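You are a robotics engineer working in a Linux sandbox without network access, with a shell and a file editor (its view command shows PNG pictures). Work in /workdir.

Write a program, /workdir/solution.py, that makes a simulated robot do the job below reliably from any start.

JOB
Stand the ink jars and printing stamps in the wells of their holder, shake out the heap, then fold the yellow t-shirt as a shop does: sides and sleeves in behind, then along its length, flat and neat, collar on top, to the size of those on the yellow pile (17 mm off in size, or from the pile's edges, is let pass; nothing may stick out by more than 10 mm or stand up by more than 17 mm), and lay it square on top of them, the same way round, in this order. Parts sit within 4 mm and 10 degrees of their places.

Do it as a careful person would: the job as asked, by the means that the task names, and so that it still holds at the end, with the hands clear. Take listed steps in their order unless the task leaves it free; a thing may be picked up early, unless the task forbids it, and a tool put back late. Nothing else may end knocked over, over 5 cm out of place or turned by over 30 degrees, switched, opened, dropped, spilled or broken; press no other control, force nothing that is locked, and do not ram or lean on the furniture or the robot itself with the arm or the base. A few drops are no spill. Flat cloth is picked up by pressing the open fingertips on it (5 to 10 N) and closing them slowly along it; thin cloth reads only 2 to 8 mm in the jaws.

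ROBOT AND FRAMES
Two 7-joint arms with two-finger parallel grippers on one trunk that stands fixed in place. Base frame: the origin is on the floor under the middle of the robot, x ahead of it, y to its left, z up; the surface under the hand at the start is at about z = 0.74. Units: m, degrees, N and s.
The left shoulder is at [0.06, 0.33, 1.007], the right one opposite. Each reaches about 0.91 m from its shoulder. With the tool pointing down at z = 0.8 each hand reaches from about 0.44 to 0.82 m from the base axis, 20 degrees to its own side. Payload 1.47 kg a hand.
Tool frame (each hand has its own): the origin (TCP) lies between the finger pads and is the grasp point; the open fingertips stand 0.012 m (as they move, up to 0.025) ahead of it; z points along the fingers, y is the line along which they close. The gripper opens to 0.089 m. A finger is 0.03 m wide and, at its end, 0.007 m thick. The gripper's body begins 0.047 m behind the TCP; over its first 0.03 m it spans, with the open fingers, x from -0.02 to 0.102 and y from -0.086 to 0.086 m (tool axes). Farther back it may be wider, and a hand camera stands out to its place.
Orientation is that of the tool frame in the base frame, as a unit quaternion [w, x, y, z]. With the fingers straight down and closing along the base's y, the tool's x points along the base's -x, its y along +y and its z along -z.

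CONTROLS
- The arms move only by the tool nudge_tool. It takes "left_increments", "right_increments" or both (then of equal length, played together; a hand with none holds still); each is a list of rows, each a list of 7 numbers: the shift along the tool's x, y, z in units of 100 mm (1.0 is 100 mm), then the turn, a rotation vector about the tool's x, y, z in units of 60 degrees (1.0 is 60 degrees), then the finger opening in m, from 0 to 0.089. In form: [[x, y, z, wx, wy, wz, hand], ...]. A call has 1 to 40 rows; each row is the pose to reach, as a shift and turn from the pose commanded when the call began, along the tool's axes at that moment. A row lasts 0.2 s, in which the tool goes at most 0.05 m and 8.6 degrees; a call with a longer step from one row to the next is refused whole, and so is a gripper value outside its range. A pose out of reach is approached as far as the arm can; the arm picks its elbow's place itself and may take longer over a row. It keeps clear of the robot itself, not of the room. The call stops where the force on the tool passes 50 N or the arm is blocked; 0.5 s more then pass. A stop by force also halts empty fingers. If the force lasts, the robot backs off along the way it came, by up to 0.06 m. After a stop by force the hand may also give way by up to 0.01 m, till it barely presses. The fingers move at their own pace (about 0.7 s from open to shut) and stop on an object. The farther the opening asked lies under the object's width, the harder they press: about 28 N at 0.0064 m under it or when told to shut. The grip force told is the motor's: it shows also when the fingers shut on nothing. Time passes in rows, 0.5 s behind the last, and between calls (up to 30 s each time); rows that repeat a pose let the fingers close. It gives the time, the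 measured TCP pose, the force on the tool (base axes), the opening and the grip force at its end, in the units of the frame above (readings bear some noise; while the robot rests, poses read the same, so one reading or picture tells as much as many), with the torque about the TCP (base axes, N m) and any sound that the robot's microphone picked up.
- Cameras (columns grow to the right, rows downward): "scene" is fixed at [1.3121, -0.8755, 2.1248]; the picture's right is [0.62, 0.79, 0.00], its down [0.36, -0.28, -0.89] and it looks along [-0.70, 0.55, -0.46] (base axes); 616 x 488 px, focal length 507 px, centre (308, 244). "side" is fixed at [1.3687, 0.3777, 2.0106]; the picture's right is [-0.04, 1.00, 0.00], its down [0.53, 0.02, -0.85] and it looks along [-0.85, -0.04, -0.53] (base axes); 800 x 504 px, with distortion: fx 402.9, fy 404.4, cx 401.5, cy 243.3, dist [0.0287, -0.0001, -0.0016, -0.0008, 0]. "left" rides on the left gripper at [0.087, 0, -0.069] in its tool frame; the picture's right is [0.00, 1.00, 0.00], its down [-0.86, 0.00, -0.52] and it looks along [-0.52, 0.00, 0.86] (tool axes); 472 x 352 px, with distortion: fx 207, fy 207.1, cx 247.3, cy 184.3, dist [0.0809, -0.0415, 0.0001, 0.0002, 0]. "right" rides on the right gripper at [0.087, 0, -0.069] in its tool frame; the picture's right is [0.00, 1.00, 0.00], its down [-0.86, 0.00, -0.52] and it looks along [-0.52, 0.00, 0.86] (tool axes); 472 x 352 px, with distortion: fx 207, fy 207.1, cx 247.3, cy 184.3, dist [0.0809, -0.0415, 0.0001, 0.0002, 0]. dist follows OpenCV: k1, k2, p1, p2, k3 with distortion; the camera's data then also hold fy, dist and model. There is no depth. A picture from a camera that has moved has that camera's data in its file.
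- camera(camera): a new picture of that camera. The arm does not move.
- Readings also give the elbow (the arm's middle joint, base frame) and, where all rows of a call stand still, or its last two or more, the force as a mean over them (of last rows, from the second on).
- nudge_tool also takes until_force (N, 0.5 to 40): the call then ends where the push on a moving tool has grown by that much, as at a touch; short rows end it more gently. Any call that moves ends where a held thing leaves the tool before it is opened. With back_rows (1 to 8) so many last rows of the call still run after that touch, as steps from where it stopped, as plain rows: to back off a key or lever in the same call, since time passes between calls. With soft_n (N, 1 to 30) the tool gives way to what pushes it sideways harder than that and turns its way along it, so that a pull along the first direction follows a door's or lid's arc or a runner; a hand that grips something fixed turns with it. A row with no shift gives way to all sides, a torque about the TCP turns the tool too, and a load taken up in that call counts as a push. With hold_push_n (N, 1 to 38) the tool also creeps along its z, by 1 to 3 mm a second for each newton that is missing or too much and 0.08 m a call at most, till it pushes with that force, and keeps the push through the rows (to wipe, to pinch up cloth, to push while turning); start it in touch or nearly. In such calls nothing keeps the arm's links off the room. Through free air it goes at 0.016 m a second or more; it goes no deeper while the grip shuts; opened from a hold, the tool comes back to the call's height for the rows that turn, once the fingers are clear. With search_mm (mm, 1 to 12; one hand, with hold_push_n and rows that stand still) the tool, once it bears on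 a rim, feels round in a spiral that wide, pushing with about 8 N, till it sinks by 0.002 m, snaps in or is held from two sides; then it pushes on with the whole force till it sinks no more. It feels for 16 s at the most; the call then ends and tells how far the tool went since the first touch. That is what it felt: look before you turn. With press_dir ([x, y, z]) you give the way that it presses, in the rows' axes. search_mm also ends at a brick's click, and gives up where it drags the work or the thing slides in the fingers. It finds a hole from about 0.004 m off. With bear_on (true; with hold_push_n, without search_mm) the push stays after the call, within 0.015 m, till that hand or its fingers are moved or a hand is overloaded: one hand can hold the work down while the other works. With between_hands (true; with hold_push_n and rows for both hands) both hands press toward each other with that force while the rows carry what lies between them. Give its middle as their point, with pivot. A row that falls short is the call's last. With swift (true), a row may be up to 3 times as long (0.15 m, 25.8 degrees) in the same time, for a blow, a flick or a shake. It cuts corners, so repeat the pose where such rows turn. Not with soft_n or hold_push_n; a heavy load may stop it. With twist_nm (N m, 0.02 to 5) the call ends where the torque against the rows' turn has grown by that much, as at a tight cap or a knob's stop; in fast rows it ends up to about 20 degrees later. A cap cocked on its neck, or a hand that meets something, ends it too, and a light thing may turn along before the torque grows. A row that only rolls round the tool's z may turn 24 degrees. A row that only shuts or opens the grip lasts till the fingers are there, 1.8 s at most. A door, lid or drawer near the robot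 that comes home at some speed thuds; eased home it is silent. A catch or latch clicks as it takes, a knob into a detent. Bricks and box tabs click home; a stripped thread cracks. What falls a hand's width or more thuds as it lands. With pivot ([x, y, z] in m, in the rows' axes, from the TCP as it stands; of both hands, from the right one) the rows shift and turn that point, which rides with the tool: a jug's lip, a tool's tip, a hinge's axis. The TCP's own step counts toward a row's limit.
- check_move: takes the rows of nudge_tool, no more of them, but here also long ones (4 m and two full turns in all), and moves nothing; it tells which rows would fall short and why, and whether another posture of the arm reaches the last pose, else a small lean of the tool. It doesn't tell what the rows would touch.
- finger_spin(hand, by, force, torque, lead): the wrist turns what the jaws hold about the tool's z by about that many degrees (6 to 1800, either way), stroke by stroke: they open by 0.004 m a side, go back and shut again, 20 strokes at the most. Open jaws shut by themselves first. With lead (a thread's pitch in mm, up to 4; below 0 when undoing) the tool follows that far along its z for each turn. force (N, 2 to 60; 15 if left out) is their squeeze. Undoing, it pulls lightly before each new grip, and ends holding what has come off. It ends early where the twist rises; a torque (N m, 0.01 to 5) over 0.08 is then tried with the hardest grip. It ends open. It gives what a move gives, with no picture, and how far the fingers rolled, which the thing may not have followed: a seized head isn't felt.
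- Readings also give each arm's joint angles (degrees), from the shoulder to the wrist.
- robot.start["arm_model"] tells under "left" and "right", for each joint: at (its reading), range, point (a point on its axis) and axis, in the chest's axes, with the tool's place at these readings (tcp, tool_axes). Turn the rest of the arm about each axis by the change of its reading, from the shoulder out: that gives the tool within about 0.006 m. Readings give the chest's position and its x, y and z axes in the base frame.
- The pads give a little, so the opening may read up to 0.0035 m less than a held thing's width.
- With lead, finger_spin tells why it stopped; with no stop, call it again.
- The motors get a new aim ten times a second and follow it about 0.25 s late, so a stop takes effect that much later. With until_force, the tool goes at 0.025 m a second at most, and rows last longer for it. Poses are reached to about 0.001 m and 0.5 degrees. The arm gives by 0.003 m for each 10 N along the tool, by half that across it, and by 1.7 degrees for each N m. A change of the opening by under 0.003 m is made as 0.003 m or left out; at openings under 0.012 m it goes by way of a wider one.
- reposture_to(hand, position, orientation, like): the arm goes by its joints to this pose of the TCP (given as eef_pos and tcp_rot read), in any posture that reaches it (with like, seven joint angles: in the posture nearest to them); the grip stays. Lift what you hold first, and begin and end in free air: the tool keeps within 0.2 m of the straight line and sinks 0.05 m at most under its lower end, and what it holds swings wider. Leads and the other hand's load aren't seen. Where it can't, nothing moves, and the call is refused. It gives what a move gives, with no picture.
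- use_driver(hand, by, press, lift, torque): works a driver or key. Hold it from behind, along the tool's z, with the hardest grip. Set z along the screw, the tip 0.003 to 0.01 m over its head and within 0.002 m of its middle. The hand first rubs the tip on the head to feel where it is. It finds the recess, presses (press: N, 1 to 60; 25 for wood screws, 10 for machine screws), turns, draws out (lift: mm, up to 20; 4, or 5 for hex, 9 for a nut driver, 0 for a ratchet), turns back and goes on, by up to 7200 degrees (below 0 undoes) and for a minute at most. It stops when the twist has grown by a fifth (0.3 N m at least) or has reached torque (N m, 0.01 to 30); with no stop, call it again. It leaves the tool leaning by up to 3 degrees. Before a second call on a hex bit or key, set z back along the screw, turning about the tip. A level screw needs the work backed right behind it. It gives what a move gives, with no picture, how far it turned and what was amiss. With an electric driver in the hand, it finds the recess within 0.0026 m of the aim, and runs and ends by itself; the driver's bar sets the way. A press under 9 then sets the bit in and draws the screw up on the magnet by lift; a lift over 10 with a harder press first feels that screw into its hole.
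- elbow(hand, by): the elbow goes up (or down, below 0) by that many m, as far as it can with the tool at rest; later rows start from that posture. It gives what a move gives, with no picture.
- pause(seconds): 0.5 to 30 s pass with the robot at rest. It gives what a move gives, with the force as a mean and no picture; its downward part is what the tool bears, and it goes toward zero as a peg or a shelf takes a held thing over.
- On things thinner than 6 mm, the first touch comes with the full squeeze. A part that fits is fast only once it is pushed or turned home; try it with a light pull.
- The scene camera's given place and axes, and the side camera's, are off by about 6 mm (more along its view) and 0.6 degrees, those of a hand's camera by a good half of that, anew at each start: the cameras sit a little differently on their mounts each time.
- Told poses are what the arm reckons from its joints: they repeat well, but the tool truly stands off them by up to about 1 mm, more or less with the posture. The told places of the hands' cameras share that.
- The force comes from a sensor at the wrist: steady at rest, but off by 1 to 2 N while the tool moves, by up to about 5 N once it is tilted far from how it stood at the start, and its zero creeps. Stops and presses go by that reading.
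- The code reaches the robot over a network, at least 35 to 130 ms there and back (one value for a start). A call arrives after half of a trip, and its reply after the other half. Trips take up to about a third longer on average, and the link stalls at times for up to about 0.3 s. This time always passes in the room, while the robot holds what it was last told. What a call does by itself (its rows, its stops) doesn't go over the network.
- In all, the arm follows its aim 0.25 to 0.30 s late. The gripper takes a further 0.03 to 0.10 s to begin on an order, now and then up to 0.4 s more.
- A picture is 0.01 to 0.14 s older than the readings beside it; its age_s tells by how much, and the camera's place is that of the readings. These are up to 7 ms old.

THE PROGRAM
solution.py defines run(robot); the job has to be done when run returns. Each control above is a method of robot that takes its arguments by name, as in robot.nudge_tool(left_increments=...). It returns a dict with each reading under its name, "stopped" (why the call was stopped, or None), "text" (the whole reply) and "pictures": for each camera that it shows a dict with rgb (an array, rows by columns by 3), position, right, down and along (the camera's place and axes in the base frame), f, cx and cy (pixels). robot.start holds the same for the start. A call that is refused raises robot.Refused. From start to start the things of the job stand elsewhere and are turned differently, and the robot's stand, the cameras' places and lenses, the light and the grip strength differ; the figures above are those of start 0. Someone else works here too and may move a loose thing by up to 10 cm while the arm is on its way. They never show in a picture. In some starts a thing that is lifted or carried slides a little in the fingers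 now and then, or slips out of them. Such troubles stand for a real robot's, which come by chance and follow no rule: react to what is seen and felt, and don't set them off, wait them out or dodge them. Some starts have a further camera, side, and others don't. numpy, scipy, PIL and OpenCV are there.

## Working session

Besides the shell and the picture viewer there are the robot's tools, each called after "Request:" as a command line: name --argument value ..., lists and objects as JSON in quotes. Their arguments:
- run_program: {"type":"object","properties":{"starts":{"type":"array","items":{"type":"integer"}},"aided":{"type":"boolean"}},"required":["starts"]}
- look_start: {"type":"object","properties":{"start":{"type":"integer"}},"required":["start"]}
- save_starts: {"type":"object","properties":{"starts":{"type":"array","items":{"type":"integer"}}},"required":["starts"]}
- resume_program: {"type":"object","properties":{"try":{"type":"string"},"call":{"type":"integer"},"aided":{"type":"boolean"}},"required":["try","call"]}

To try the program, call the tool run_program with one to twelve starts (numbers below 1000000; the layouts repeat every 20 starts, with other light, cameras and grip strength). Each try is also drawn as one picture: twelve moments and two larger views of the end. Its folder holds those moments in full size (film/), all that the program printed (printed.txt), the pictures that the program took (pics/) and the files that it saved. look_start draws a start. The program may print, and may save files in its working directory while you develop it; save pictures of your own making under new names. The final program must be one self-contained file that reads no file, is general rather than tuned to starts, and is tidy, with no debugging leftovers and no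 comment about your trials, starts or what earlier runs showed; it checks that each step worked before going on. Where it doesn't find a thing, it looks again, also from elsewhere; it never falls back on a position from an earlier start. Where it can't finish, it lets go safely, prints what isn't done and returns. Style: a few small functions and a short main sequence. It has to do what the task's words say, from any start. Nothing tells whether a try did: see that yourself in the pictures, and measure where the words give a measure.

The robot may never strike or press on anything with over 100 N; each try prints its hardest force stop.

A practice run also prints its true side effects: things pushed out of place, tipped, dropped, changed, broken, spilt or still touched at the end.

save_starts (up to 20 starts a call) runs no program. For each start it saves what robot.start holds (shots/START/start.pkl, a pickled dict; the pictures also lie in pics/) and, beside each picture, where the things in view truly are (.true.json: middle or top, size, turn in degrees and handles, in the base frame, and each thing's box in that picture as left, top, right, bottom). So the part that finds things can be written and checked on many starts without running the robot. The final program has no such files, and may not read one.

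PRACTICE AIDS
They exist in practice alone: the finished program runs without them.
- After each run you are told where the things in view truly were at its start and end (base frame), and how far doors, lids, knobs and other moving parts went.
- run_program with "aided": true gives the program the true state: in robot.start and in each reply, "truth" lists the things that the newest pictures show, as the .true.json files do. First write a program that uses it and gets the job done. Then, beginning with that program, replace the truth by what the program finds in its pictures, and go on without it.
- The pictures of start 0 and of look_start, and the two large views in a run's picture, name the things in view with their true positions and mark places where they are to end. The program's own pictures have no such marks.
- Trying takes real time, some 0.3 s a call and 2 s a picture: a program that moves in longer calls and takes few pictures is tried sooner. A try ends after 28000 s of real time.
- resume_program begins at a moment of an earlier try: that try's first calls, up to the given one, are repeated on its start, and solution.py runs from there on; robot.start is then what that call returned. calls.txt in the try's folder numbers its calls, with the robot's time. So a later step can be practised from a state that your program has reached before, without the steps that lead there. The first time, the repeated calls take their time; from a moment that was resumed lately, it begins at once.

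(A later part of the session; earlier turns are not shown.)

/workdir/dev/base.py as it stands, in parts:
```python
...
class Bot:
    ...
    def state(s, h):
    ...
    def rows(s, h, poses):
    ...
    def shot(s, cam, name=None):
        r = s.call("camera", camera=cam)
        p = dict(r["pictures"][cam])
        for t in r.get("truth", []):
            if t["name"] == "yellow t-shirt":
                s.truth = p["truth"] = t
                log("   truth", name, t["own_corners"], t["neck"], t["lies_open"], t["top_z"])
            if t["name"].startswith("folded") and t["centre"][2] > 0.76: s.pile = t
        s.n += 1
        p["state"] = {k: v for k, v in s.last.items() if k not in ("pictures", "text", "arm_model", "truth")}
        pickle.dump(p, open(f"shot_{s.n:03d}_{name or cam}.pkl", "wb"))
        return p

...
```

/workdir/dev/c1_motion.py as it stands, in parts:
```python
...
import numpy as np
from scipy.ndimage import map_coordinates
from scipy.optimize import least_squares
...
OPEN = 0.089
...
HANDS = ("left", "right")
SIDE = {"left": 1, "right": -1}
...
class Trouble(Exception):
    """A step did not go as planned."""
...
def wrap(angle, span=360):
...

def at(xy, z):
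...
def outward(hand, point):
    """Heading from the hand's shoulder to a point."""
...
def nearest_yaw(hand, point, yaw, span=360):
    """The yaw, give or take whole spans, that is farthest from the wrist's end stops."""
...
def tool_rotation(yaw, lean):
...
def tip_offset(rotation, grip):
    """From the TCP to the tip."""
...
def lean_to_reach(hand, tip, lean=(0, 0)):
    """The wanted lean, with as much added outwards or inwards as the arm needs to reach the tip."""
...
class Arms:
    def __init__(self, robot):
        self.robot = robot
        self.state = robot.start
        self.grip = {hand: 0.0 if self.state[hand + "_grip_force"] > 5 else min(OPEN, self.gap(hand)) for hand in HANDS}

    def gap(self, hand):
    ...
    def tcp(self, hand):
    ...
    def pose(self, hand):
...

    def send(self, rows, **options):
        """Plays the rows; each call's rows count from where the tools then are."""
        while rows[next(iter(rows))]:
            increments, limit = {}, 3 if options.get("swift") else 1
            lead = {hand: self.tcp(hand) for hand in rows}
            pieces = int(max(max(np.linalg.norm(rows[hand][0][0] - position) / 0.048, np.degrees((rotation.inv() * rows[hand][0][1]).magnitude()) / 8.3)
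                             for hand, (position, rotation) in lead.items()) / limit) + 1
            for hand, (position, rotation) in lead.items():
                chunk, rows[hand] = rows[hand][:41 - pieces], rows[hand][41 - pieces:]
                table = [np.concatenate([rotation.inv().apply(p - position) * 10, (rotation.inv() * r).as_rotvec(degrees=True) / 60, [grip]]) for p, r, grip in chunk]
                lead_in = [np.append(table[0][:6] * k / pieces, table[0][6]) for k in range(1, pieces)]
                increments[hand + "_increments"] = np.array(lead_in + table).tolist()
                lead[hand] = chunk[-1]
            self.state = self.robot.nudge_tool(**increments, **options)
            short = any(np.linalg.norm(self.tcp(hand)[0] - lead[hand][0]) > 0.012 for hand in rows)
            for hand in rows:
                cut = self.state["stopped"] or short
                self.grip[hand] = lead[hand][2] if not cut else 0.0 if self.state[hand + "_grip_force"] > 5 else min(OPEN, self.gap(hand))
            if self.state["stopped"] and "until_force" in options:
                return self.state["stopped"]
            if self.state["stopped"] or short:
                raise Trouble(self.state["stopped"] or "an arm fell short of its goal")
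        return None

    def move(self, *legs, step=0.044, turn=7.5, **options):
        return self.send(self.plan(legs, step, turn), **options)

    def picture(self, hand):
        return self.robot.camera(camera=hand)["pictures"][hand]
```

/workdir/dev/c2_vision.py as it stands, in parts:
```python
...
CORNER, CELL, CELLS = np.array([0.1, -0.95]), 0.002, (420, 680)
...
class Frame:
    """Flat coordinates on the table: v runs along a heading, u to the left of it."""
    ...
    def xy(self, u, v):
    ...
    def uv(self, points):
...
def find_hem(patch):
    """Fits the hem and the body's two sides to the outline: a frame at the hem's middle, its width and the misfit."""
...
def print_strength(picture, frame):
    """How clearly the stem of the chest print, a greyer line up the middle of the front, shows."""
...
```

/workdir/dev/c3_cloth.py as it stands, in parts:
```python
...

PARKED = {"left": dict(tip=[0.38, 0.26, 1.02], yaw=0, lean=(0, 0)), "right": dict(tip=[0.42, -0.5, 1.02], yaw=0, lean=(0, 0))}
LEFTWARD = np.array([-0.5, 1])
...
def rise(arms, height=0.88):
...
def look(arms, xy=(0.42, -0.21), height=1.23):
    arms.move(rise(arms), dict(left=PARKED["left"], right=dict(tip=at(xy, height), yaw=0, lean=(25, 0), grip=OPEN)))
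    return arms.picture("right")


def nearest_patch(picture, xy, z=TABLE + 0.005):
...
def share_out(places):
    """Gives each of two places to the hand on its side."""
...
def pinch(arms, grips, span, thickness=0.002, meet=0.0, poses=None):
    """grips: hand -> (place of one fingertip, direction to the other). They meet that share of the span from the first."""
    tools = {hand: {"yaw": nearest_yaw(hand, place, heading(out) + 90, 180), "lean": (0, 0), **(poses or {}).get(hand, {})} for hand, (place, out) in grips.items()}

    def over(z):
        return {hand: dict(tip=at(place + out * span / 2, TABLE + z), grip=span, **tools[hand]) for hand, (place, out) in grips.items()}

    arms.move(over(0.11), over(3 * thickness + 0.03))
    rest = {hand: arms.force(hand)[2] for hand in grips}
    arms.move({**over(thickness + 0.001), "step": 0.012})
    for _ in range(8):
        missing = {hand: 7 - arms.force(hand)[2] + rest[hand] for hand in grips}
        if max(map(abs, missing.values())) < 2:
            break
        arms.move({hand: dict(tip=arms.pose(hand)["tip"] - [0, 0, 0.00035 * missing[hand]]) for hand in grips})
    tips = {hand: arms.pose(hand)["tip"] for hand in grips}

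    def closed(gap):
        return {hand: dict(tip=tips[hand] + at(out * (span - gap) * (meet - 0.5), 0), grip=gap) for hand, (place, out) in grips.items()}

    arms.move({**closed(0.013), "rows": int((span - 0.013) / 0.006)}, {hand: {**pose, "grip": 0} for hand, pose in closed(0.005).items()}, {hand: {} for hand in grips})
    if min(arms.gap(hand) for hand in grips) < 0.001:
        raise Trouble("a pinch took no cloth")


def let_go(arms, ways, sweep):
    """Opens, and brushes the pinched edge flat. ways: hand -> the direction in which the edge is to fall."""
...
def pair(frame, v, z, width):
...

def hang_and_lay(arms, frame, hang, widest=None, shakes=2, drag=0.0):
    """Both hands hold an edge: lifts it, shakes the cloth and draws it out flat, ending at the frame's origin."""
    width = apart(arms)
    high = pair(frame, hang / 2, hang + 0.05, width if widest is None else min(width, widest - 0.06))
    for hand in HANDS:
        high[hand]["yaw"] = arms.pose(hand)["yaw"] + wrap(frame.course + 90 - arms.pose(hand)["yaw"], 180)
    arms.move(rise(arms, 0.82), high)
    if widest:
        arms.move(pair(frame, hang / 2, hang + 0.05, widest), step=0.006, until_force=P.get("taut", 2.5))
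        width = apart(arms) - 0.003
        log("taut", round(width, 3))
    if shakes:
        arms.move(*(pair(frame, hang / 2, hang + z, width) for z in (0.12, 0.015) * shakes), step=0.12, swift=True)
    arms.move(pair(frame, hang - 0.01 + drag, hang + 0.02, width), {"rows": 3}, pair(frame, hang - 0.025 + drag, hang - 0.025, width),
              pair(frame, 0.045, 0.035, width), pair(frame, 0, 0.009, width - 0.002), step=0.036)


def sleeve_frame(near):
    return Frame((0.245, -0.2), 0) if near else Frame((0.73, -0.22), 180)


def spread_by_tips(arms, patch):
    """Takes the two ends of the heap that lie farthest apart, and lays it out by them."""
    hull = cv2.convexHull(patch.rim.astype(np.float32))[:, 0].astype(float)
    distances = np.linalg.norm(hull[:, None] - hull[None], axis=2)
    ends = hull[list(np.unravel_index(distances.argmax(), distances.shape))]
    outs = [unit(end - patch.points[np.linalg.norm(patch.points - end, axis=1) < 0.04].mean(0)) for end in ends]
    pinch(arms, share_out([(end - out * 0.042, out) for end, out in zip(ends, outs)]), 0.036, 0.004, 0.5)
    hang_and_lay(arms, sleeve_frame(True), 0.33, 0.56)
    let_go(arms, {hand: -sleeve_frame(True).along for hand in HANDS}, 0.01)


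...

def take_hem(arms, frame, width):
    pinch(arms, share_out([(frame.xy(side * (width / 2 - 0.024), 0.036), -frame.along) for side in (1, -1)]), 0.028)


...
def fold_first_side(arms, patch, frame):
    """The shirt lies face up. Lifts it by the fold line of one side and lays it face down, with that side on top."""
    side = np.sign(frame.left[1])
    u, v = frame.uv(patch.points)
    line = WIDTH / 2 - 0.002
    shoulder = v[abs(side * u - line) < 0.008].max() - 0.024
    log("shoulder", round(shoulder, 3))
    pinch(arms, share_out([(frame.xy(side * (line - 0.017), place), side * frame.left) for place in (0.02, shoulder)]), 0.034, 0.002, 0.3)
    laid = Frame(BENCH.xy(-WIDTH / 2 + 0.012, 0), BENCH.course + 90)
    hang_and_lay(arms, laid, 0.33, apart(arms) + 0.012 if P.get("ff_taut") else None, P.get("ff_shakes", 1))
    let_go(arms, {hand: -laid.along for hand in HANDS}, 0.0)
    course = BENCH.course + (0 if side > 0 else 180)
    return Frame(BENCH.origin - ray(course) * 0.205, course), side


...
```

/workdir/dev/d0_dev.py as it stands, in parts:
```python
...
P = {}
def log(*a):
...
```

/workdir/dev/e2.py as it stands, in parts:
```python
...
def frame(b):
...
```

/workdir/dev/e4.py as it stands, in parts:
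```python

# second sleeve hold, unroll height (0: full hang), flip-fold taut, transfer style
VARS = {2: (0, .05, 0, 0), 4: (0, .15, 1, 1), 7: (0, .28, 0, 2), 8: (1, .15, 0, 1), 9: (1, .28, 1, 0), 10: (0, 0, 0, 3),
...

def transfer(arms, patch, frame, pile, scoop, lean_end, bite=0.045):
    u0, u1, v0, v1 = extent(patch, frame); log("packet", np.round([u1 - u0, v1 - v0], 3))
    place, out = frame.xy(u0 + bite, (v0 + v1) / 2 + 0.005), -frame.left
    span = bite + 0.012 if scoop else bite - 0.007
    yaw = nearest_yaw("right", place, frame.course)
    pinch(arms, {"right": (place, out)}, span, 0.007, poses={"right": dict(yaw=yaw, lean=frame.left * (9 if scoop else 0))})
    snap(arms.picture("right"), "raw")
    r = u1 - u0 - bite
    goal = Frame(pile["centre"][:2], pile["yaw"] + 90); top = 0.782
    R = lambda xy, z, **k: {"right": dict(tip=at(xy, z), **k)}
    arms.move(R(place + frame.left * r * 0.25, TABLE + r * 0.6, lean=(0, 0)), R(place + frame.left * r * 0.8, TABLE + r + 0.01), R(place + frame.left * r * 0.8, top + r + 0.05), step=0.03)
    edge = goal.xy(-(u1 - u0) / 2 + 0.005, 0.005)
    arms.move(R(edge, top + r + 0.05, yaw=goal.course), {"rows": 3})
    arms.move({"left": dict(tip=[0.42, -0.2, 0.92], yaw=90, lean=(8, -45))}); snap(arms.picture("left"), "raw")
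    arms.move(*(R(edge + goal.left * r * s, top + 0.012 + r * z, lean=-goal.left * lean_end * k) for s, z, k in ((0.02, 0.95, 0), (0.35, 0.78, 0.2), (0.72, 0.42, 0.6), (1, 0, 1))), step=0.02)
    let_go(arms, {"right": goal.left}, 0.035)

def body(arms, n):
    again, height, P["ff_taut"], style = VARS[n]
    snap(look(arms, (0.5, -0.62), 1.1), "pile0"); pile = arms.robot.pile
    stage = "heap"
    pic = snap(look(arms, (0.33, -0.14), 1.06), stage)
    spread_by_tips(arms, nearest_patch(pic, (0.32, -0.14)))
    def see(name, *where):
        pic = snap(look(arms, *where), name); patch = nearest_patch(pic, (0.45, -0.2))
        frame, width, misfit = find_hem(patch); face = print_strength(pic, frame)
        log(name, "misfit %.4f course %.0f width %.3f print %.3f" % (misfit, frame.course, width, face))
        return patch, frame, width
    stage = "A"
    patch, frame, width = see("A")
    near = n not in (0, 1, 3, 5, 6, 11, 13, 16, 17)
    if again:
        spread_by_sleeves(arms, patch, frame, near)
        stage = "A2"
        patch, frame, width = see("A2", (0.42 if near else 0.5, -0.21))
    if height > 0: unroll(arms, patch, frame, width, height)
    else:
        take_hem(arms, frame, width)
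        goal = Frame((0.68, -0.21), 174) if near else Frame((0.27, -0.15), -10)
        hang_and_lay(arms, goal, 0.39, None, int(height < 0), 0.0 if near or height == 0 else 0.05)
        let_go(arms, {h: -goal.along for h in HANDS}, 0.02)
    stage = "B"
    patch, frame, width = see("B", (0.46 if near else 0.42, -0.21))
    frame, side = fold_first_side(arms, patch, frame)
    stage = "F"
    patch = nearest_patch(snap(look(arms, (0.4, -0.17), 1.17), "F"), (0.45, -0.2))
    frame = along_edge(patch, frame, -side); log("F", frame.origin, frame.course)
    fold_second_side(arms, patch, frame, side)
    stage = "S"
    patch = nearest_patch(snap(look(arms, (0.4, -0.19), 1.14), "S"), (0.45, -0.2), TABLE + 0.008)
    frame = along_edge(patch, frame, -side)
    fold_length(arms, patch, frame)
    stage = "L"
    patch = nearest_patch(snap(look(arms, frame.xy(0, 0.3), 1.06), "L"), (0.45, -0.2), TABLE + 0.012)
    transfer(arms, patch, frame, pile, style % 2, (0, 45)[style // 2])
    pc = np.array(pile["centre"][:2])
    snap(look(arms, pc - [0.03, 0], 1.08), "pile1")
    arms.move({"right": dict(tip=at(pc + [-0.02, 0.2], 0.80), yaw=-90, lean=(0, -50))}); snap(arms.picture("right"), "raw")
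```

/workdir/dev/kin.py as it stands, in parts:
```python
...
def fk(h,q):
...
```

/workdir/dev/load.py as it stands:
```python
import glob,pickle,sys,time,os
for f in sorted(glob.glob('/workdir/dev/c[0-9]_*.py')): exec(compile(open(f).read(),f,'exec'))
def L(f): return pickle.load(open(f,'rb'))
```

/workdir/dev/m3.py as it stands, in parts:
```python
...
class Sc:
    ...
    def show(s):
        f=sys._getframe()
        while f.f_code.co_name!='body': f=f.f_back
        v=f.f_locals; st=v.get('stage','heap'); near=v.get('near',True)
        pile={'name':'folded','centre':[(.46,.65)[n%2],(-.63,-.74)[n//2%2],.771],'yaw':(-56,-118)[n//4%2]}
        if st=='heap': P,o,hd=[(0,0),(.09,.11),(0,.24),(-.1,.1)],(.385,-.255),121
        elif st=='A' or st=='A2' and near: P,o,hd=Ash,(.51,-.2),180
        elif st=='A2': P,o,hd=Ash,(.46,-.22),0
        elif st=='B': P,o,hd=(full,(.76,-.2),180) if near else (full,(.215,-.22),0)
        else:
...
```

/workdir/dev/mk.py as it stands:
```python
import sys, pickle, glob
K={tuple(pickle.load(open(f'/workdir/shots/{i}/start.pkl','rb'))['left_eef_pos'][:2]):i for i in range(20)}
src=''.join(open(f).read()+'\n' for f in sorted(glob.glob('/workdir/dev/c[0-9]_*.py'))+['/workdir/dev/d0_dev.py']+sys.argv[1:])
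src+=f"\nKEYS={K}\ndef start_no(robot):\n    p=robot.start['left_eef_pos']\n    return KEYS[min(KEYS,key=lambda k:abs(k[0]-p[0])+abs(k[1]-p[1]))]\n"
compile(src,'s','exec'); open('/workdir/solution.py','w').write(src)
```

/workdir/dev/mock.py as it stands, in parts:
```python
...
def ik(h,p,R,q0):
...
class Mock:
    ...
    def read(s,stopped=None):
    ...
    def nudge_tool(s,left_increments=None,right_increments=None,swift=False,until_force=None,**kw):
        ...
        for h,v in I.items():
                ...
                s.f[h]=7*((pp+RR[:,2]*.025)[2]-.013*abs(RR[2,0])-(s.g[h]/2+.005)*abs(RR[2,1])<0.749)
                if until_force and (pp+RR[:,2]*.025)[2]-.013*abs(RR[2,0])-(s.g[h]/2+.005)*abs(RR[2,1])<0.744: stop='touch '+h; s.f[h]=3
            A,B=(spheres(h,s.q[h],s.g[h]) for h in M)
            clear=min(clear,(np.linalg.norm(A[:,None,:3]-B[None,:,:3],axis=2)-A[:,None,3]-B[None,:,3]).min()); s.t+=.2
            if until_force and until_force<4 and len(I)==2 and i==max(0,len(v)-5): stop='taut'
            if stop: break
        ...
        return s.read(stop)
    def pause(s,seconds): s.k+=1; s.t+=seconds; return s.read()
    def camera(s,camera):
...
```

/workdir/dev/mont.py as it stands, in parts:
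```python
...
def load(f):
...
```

View /workdir/v/m.png

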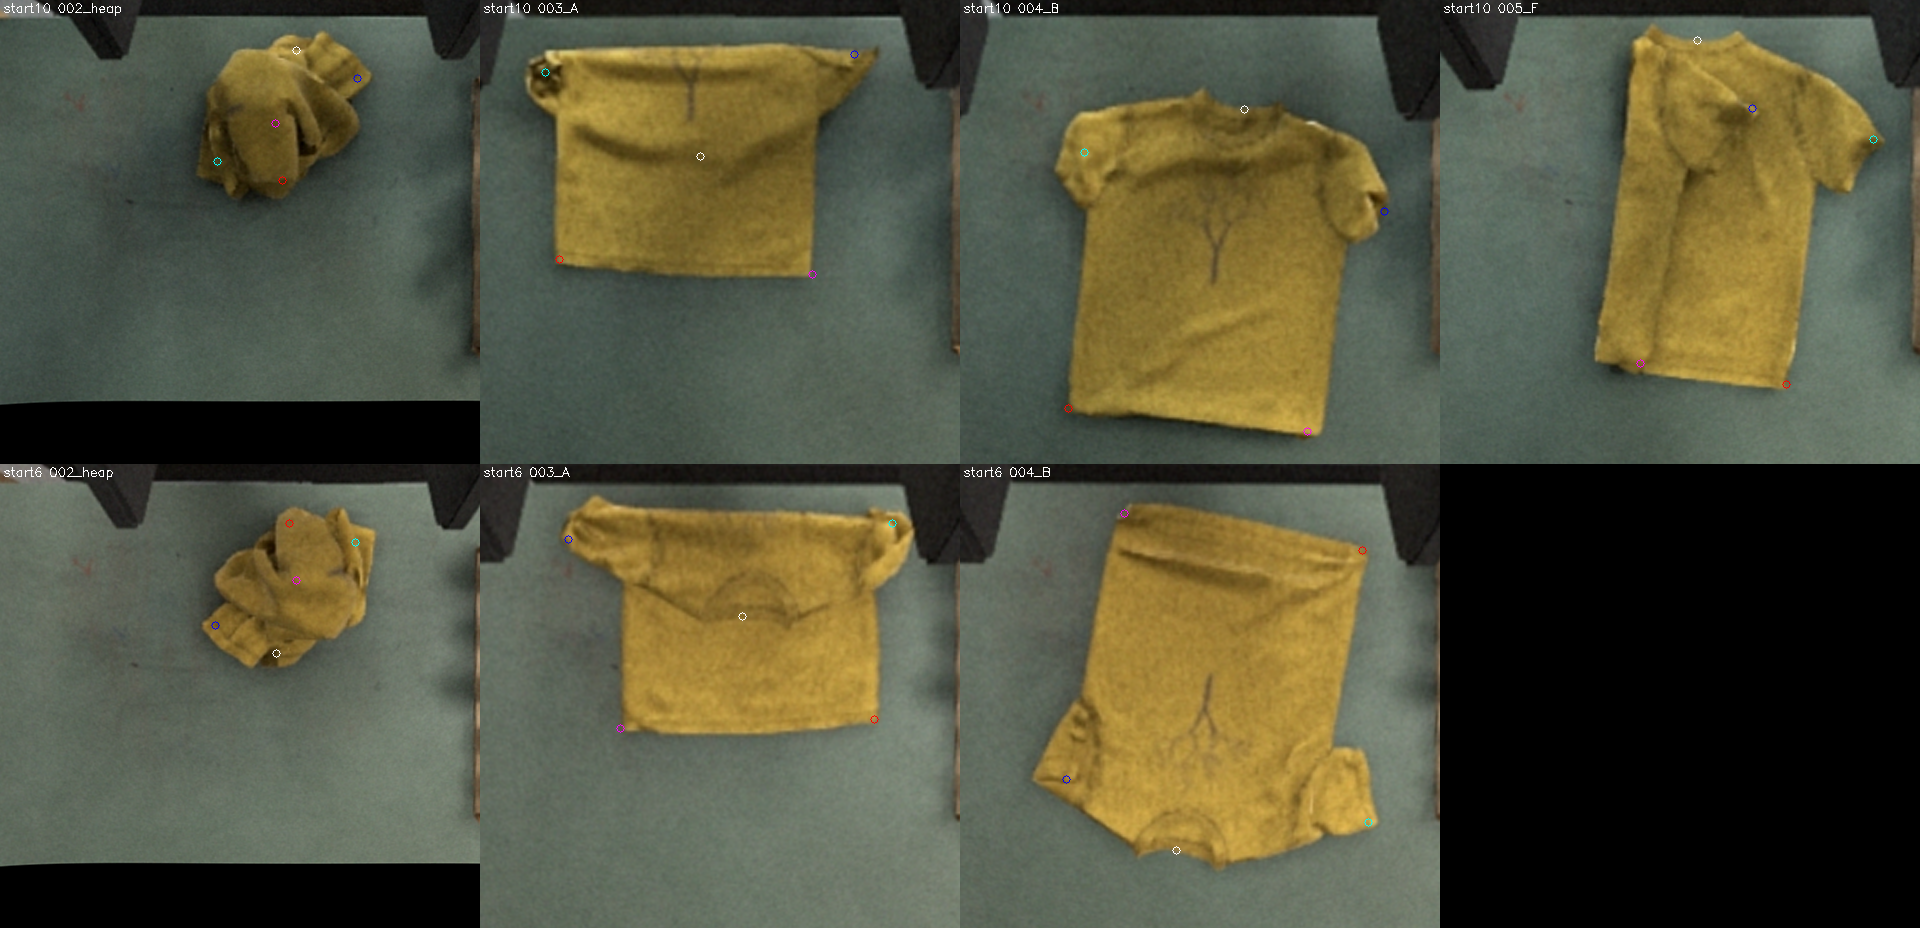

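```bash
cd /workdir; cat >> dev/c2_vision.py <<'E'


def find_neck(patch, frame):
    """Where the middle of the neck lies across the frame: the notch between the two highest points of the outline."""
    u, v = frame.uv(patch.points)
    columns = np.arange(-0.13, 0.1301, CELL)
    top = gaussian_filter1d([v[abs(u - column) < CELL].max(initial=0) for column in columns], 1.5)
    middles = np.arange(-0.04, 0.0401, CELL)
    score = sum(weight * np.interp(middles + side * offset, columns, top) for side in (1, -1) for offset, weight in ((0.01, -0.5), (0.028, -0.5), (0.05, 2), (0.072, -1)))
    return float(middles[score.argmax()]), float(score.max())
E
sed -i 's/^from scipy.ndimage import map_coordinates/from scipy.ndimage import gaussian_filter1d, map_coordinates/' dev/c1_motion.py
cat > /tmp/t.py <<'E'
exec(open('/workdir/dev/load.py').read())
for f in sorted(glob.glob('/workdir/runs/00[678]*/shot_*_[BC].pkl')):
    p=L(f); pa=nearest_patch(p,(0.45,-0.2)); fr,w,m=find_hem(pa)
    if m>0.004: continue
    c,s=find_neck(pa,fr); t=fr.uv(np.array(p['truth']['neck'][:2])); h=fr.uv(np.array(p['truth']['own_corners'])[:2,:2].mean(0))
    print(f[14:-4].replace('/shot_',' '),'len %.3f neck %.3f true %.3f (hem %.3f) score %.3f print %.3f'%(fr.uv(pa.points)[1].max(),c,t[0],h[0],s,print_strength(p,fr)))
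E
python /tmp/t.py
```

```text
006_start0 004_B len 0.410 neck 0.002 true 0.003 (hem 0.003) score 0.039 print 0.082
006_start1 004_B len 0.434 neck 0.020 true 0.014 (hem -0.003) score 0.042 print 0.098
006_start10 004_B len 0.415 neck 0.002 true 0.008 (hem 0.003) score 0.025 print 0.065
006_start11 004_B len 0.431 neck 0.012 true 0.012 (hem -0.007) score 0.038 print 0.156
006_start2 004_B len 0.428 neck 0.000 true -0.000 (hem -0.004) score 0.033 print 0.022
006_start3 004_B len 0.435 neck 0.004 true 0.007 (hem 0.006) score 0.041 print 0.091
006_start4 004_B len 0.413 neck 0.002 true -0.001 (hem 0.001) score 0.037 print 0.013
006_start5 004_B len 0.401 neck 0.016 true 0.019 (hem 0.004) score 0.037 print 0.155
006_start6 004_B len 0.430 neck 0.012 true 0.005 (hem -0.004) score 0.037 print 0.108
006_start7 004_B len 0.418 neck 0.016 true 0.021 (hem -0.004) score 0.029 print 0.020
006_start8 004_B len 0.427 neck -0.002 true -0.000 (hem -0.007) score 0.039 print 0.021
006_start9 004_B len 0.424 neck 0.004 true 0.003 (hem -0.014) score 0.018 print 0.021
007_start10 004_B len 0.390 neck -0.012 true -0.000 (hem 0.016) score 0.023 print 0.044
007_start10 005_C len 0.430 neck -0.010 true 0.001 (hem 0.012) score 0.016 print 0.022
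007_start12 004_B len 0.401 neck 0.014 true 0.020 (hem -0.005) score 0.017 print 0.029
007_start14 004_B len 0.322 neck -0.040 true -0.015 (hem -0.008) score 0.008 print 0.160
007_start18 004_B len 0.428 neck -0.012 true 0.006 (hem -0.007) score 0.026 print 0.028
007_start19 004_B len 0.416 neck 0.002 true 0.011 (hem -0.004) score 0.011 print 0.022
007_start19 005_C len 0.434 neck 0.000 true 0.008 (hem -0.005) score 0.016 print 0.028
007_start7 004_B len 0.423 neck -0.014 true 0.004 (hem 0.001) score 0.029 print 0.023
007_start8 004_B len 0.416 neck -0.004 true 0.003 (hem -0.008) score 0.021 print 0.016
007_start8 005_C len 0.398 neck 0.028 true 0.003 (hem 0.002) score 0.038 print 0.017
007_start9 004_B len 0.416 neck -0.004 true 0.001 (hem -0.017) score 0.016 print 0.016
008_start0 005_B len 0.321 neck 0.000 true -0.003 (hem 0.000) score 0.002 print 0.099
008_start10 004_B len 0.412 neck -0.012 true -0.019 (hem 0.009) score 0.041 print 0.148
008_start11 005_B len 0.382 neck 0.000 true 0.002 (hem 0.002) score 0.040 print 0.133
008_start5 004_B len 0.417 neck 0.016 true 0.028 (hem 0.008) score 0.034 print 0.169
008_start6 004_B len 0.433 neck 0.002 true -0.000 (hem 0.002) score 0.040 print 0.132
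```

```bash
cd /workdir; python - <<'E'
s=open('dev/c1_motion.py').read()
a=s.index("    def send(self"); b=s.index("    def move(self")
s=s[:a]+'''    def send(self, rows, **options):
        """Plays the rows; each call's rows count from where the tools then are, and long steps are split."""
        limit = 3 if options.get("swift") else 1
        while rows[next(iter(rows))]:
            start = {hand: self.tcp(hand) for hand in rows}
            last, tables = dict(start), {hand: [] for hand in rows}
            while all(rows.values()) and all(len(table) < 40 for table in tables.values()):
                size = max(max(np.linalg.norm(rows[hand][0][0] - last[hand][0]) / 0.049, np.degrees((last[hand][1].inv() * rows[hand][0][1]).magnitude()) / 8.4) for hand in rows)
                share = 1 / np.ceil(max(size / limit, 1))
                for hand, (origin, axes) in start.items():
                    (position, rotation), (goal, turned, grip) = last[hand][:2], rows[hand].pop(0) if share == 1 else rows[hand][0]
                    last[hand] = position + share * (goal - position), rotation * Rotation.from_rotvec(share * (rotation.inv() * turned).as_rotvec()), grip
                    tables[hand].append([*axes.inv().apply(last[hand][0] - origin) * 10, *(axes.inv() * last[hand][1]).as_rotvec(degrees=True) / 60, grip])
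            self.state = self.robot.nudge_tool(**{hand + "_increments": np.array(table).tolist() for hand, table in tables.items()}, **options)
            stopped = self.state["stopped"]
            short = any(np.linalg.norm(self.tcp(hand)[0] - last[hand][0]) > 0.012 for hand in rows)
            for hand in rows:
                self.grip[hand] = last[hand][2] if not (stopped or short) else self.felt_grip(hand)
            if stopped and "until_force" in options and "changed by" in stopped:
                return True
            if stopped or short:
                raise Trouble(stopped or "an arm fell short of its goal")
        return False

    def go(self, hand, tip, yaw, lean=(0, 0), shoulder=20):
        """Takes the empty hand through free air to a pose, with its elbow up and a little outwards."""
        rotation = tool_rotation(yaw, lean_to_reach(hand, np.asarray(tip, float), lean))
        inward = -SIDE[hand] * outward(hand, tip)
        posture = [inward - 25, shoulder, 25, 120, -10, 50, wrap(SIDE[hand] * yaw + inward)]
        try:
            self.state = self.robot.reposture_to(hand=hand, position=(tip - tip_offset(rotation, self.grip[hand])).tolist(),
                                                 orientation=np.roll(rotation.as_quat(), 1).tolist(), like=posture)
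        except self.robot.Refused as refusal:
            log("REFUSED", refusal)
            self.move({hand: dict(tip=tip, yaw=nearest_yaw(hand, tip, yaw), lean=lean)})

'''+s[b:]
s=s.replace('''{hand: 0.0 if self.state[hand + "_grip_force"] > 5 else min(OPEN, self.gap(hand)) for hand in HANDS}
''','''{hand: self.felt_grip(hand) for hand in HANDS}

    def felt_grip(self, hand):
        return 0.0 if self.state[hand + "_grip_force"] > 5 else min(OPEN, self.gap(hand))
''')
open('dev/c1_motion.py','w').write(s)
s=open('dev/c3_cloth.py').read()
s=s.replace("    arms.move(over(0.11), over(3 * thickness + 0.03))\n",
'''    for hand in reversed(grips):
        arms.go(hand, over(0.13)[hand]["tip"], **tools[hand])
    arms.move({hand: {**pose, "yaw": arms.pose(hand)["yaw"]} for hand, pose in over(3 * thickness + 0.03).items()})
''')
s=s.replace('''    arms.move({**over(thickness + 0.001), "step": 0.012})''','''    arms.move({hand: dict(tip=pose["tip"]) for hand, pose in over(thickness).items()}, step=0.012)''')
s=s.replace("[0, 0, 0.00035 * missing[hand]]","[0, 0, 0.00045 * missing[hand]]")
s=s.replace("(end - out * 0.042, out) for end, out in zip(ends, outs)]), 0.036, 0.004, 0.5)","(end - out * 0.031, out) for end, out in zip(ends, outs)]), 0.04, 0.002, 0.5)")
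s=s.replace('P.get("taut", 2.5)','P.get("taut", 1.8)')
s=s.replace('''def take_hem(arms, frame, width):
    pinch(arms, share_out([(frame.xy(side * (width / 2 - 0.024), 0.036), -frame.along) for side in (1, -1)]), 0.028)''',
'''def take_hem(arms, frame, width, bite=0.036, span=0.028):
    pinch(arms, share_out([(frame.xy(side * (width / 2 - 0.024), bite), -frame.along) for side in (1, -1)]), span)''')
s=s.replace('''    shoulder = v[abs(side * u - line) < 0.008].max() - 0.024
    log("shoulder", round(shoulder, 3))
    pinch(arms, share_out([(frame.xy(side * (line - 0.017), place), side * frame.left) for place in (0.02, shoulder)]), 0.034, 0.002, 0.3)''',
'''    neck, score = find_neck(patch, frame)
    shoulder = v[abs(side * (u - neck) - line) < 0.008].max() - 0.022
    log("shoulder", round(shoulder, 3), "neck", round(neck, 3), round(score, 3))
    pinch(arms, share_out([(frame.xy(middle + side * (line - 0.016), place), side * frame.left) for middle, place in ((0, 0.02), (neck, shoulder))]), 0.032, 0.002, 0.3)''')
s=s.replace("def hang_and_lay(arms, frame, hang, widest=None, shakes=2, drag=0.0):","def hang_and_lay(arms, frame, hang, widest=None, shakes=2, drag=0.0, low=0.009):").replace("pair(frame, 0, 0.009, width - 0.002)","pair(frame, 0, low, width - 0.002)")
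s=s.replace('''return Frame((0.245, -0.2), 0) if near''','''return Frame((0.27, -0.2), 0) if near''')
open('dev/c3_cloth.py','w').write(s)
s=open('dev/mock.py').read()
s=s.replace("    def pause(s,seconds)","""    def reposture_to(s,hand,position,orientation,like):
        s.k+=1; s.t+=3; R=Rot.from_quat(np.roll(orientation,-1)).as_matrix(); s.q[hand]=ik(hand,np.array(position),R,like); s.f[hand]=0
        e=np.linalg.norm(fk(hand,s.q[hand])[0]-position)
        if e>0.003: print('  MOCK',s.k,'reposture short',hand,np.round(position,2),s.q[hand].round())
        return s.read()
    def pause(s,seconds)""").replace("stop='taut'","stop='changed by'").replace("stop='touch '+h","stop='changed by '+h")
open('dev/mock.py','w').write(s)
s=open('dev/e4.py').read()
a=s.index("# second"); b=s.index("def transfer")
s=s[:a]+'''# second sleeve hold, hem bite, span, sweep, release height, flip-fold taut, shakes, over, transfer style
VARS = {2: (0, .036, .028, .02, .009, 0, 1, .01, 0), 4: (0, .036, .028, .02, .009, 1, 1, .01, 1), 7: (0, .026, .024, .02, .009, 0, 0, 0, 2), 8: (0, .036, .028, 0, .009, 1, 2, 0, 1),
        9: (0, .026, .024, 0, .009, 1, 0, .02, 0), 10: (0, .036, .028, .02, .009, 0, 2, .02, 3),
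        0: (0, .026, .024, 0, .009, 0, 1, .01, 2), 1: (0, .026, .024, .025, .009, 1, 1, .01, 3), 3: (0, .036, .028, 0, .025, 0, 1, .01, 0), 5: (0, .022, .034, .02, .009, 1, 1, .01, 1),
        6: (0, .022, .034, 0, .009, 0, 1, .01, 2), 11: (1, .036, .028, .02, .009, 0, 1, .01, 3)}

'''+s[b:]
s=s.replace('''again, height, P["ff_taut"], style = VARS[n]''','''again, bite, span, sweep, low, P["ff_taut"], P["ff_shakes"], P["over"], style = VARS[n]''')
a=s.index("    if height > 0"); b=s.index('    stage = "B"')
s=s[:a]+'''    take_hem(arms, frame, width, bite, span)
    goal = Frame((0.68, -0.21), 174) if near else Frame((0.28, -0.15), -10)
    hang_and_lay(arms, goal, 0.39, None, 0, 0, low)
    let_go(arms, {h: -goal.along for h in HANDS}, sweep)
'''+s[b:]
s=s.replace('''    arms.move({"right": dict(tip=at(pc + [-0.02, 0.2], 0.80), yaw=-90, lean=(0, -50))})''','''    arms.go("right", at(pc + [-0.02, 0.22], 0.83), -90, (0, -50))''')
s=s.replace('''arms.move({"left": dict(tip=[0.42, -0.2, 0.92], yaw=90, lean=(8, -45))})''','''arms.go("left", np.array([0.42, -0.2, 0.92]), 90, (8, -45))''')
open('dev/e5.py','w').write(s)
s=open('dev/m3.py').read()
s=s.replace("(full,(.76,-.2),180) if near else (full,(.215,-.22),0)","(full,(.70,-.21),174) if near else (full,(.25,-.145),-10)").replace("Ash,(.51,-.2),180","Ash,(.53,-.2),180")
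open('dev/m3.py','w').write(s)
E
python dev/mk.py dev/e5.py; time python dev/m3.py 2 9 10 0 5 11 2>&1 | cut -c1-220;  grep -o 'R\[[^]]*\] g[^ ]* F[^ ]* q\[[^]]*\]' /tmp/m/log.txt | awk '{print $1,$4}' | uniq | tail -22 | tr '\n' ' '
```

```text
start 2
155.59999999999962
start 9
154.9999999999996
start 10
  MOCK 67 short 0.092 right [ 0.42 -0.74  1.1 ] [ 107.  -65.  -62.   37.  100.  -95. -175.]
EXC Trouble('an arm fell short of its goal')
154.19999999999962
start 0
153.59999999999968
start 5
155.99999999999966
start 11
182.19999999999882
R[0.558,0.007,0.767] q[26,40,10,95,-9,46,48] R[0.556,-0.004,0.767] q[25,39,10,97,-9,45,47] R[0.527,-0.212,0.775] q[9,20,5,126,-3,34,24] R[0.523,-0.243,0.825] q[7,12,4,127,-1,40,19] R[0.395,-0.19,1.156] q[12,-40,12,128,-2,68,23] R[0.238,-0.231,0.885] q[7,-62,15,174,24,67,102] R[0.242,-0.231,0.807] q[15,-31,10,173,17,47,108] R[0.242,-0.231,0.771] q[19,-20,6,174,16,36,108] R[0.255,-0.232,0.769] q[18,-16,6,172,15,35,107] R[0.546,-0.272,0.785] q[3,26,2,113,4,52,100] R[0.578,-0.276,0.837] q[3,26,2,103,3,62,100] R[0.518,-0.198,1.076] q[11,-18,7,126,-7,48,22] R[0.523,-0.276,0.89] q[-14,4,17,127,10,48,4] R[0.523,-0.277,0.817] q[-3,12,6,130,13,37,1] R[0.523,-0.277,0.773] q[0,18,4,131,15,30,-1] R[0.526,-0.252,0.772] q[2,19,5,130,14,30,2] R[0.542,-0.135,0.996] q[14,9,8,102,-1,70,31] R[0.693,-0.802,0.998] q[-32,46,-8,58,7,46,-74] R[0.615,-0.679,0.815] q[10,45,-45,116,-14,-9,-35] R[0.589,-0.64,0.876] q[27,35,-55,127,10,-5,-57] R[0.615,-0.74,1.096] q[-36,30,-9,62,23,70,-48] R[0.63,-0.511,0.848] q[-5,34,3,100,-61,63,126] 
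real	0m17.348s
user	0m16.703s
sys	0m0.441s
```

```bash
cd /workdir; python - <<'E'
s=open('dev/c3_cloth.py').read()
s=s.replace('''    arms.move(rise(arms), dict(left=PARKED["left"], right=dict(tip=at(xy, height), yaw=0, lean=(25, 0), grip=OPEN)))
''','''    arms.move(rise(arms), dict(right=dict(grip=OPEN)))
    if np.linalg.norm(arms.pose("left")["tip"] - PARKED["left"]) > 0.02:
        arms.go("left", PARKED["left"], 0, shoulder=-20)
    arms.go("right", at(xy, height), 0, (25, 0), shoulder=-20)
''')
s=s.replace('''{"left": dict(tip=[0.38, 0.26, 1.02], yaw=0, lean=(0, 0)), "right": dict(tip=[0.42, -0.5, 1.02], yaw=0, lean=(0, 0))}''','''{"left": np.array([0.4, 0.26, 1.0]), "right": np.array([0.42, -0.5, 1.0])}''')
open('dev/c3_cloth.py','w').write(s)
E
python dev/mk.py dev/e5.py; python dev/m3.py 10 0 2>&1 | cut -c1-220
```

```text
start 10
180.39999999999907
start 0
176.99999999999915
```

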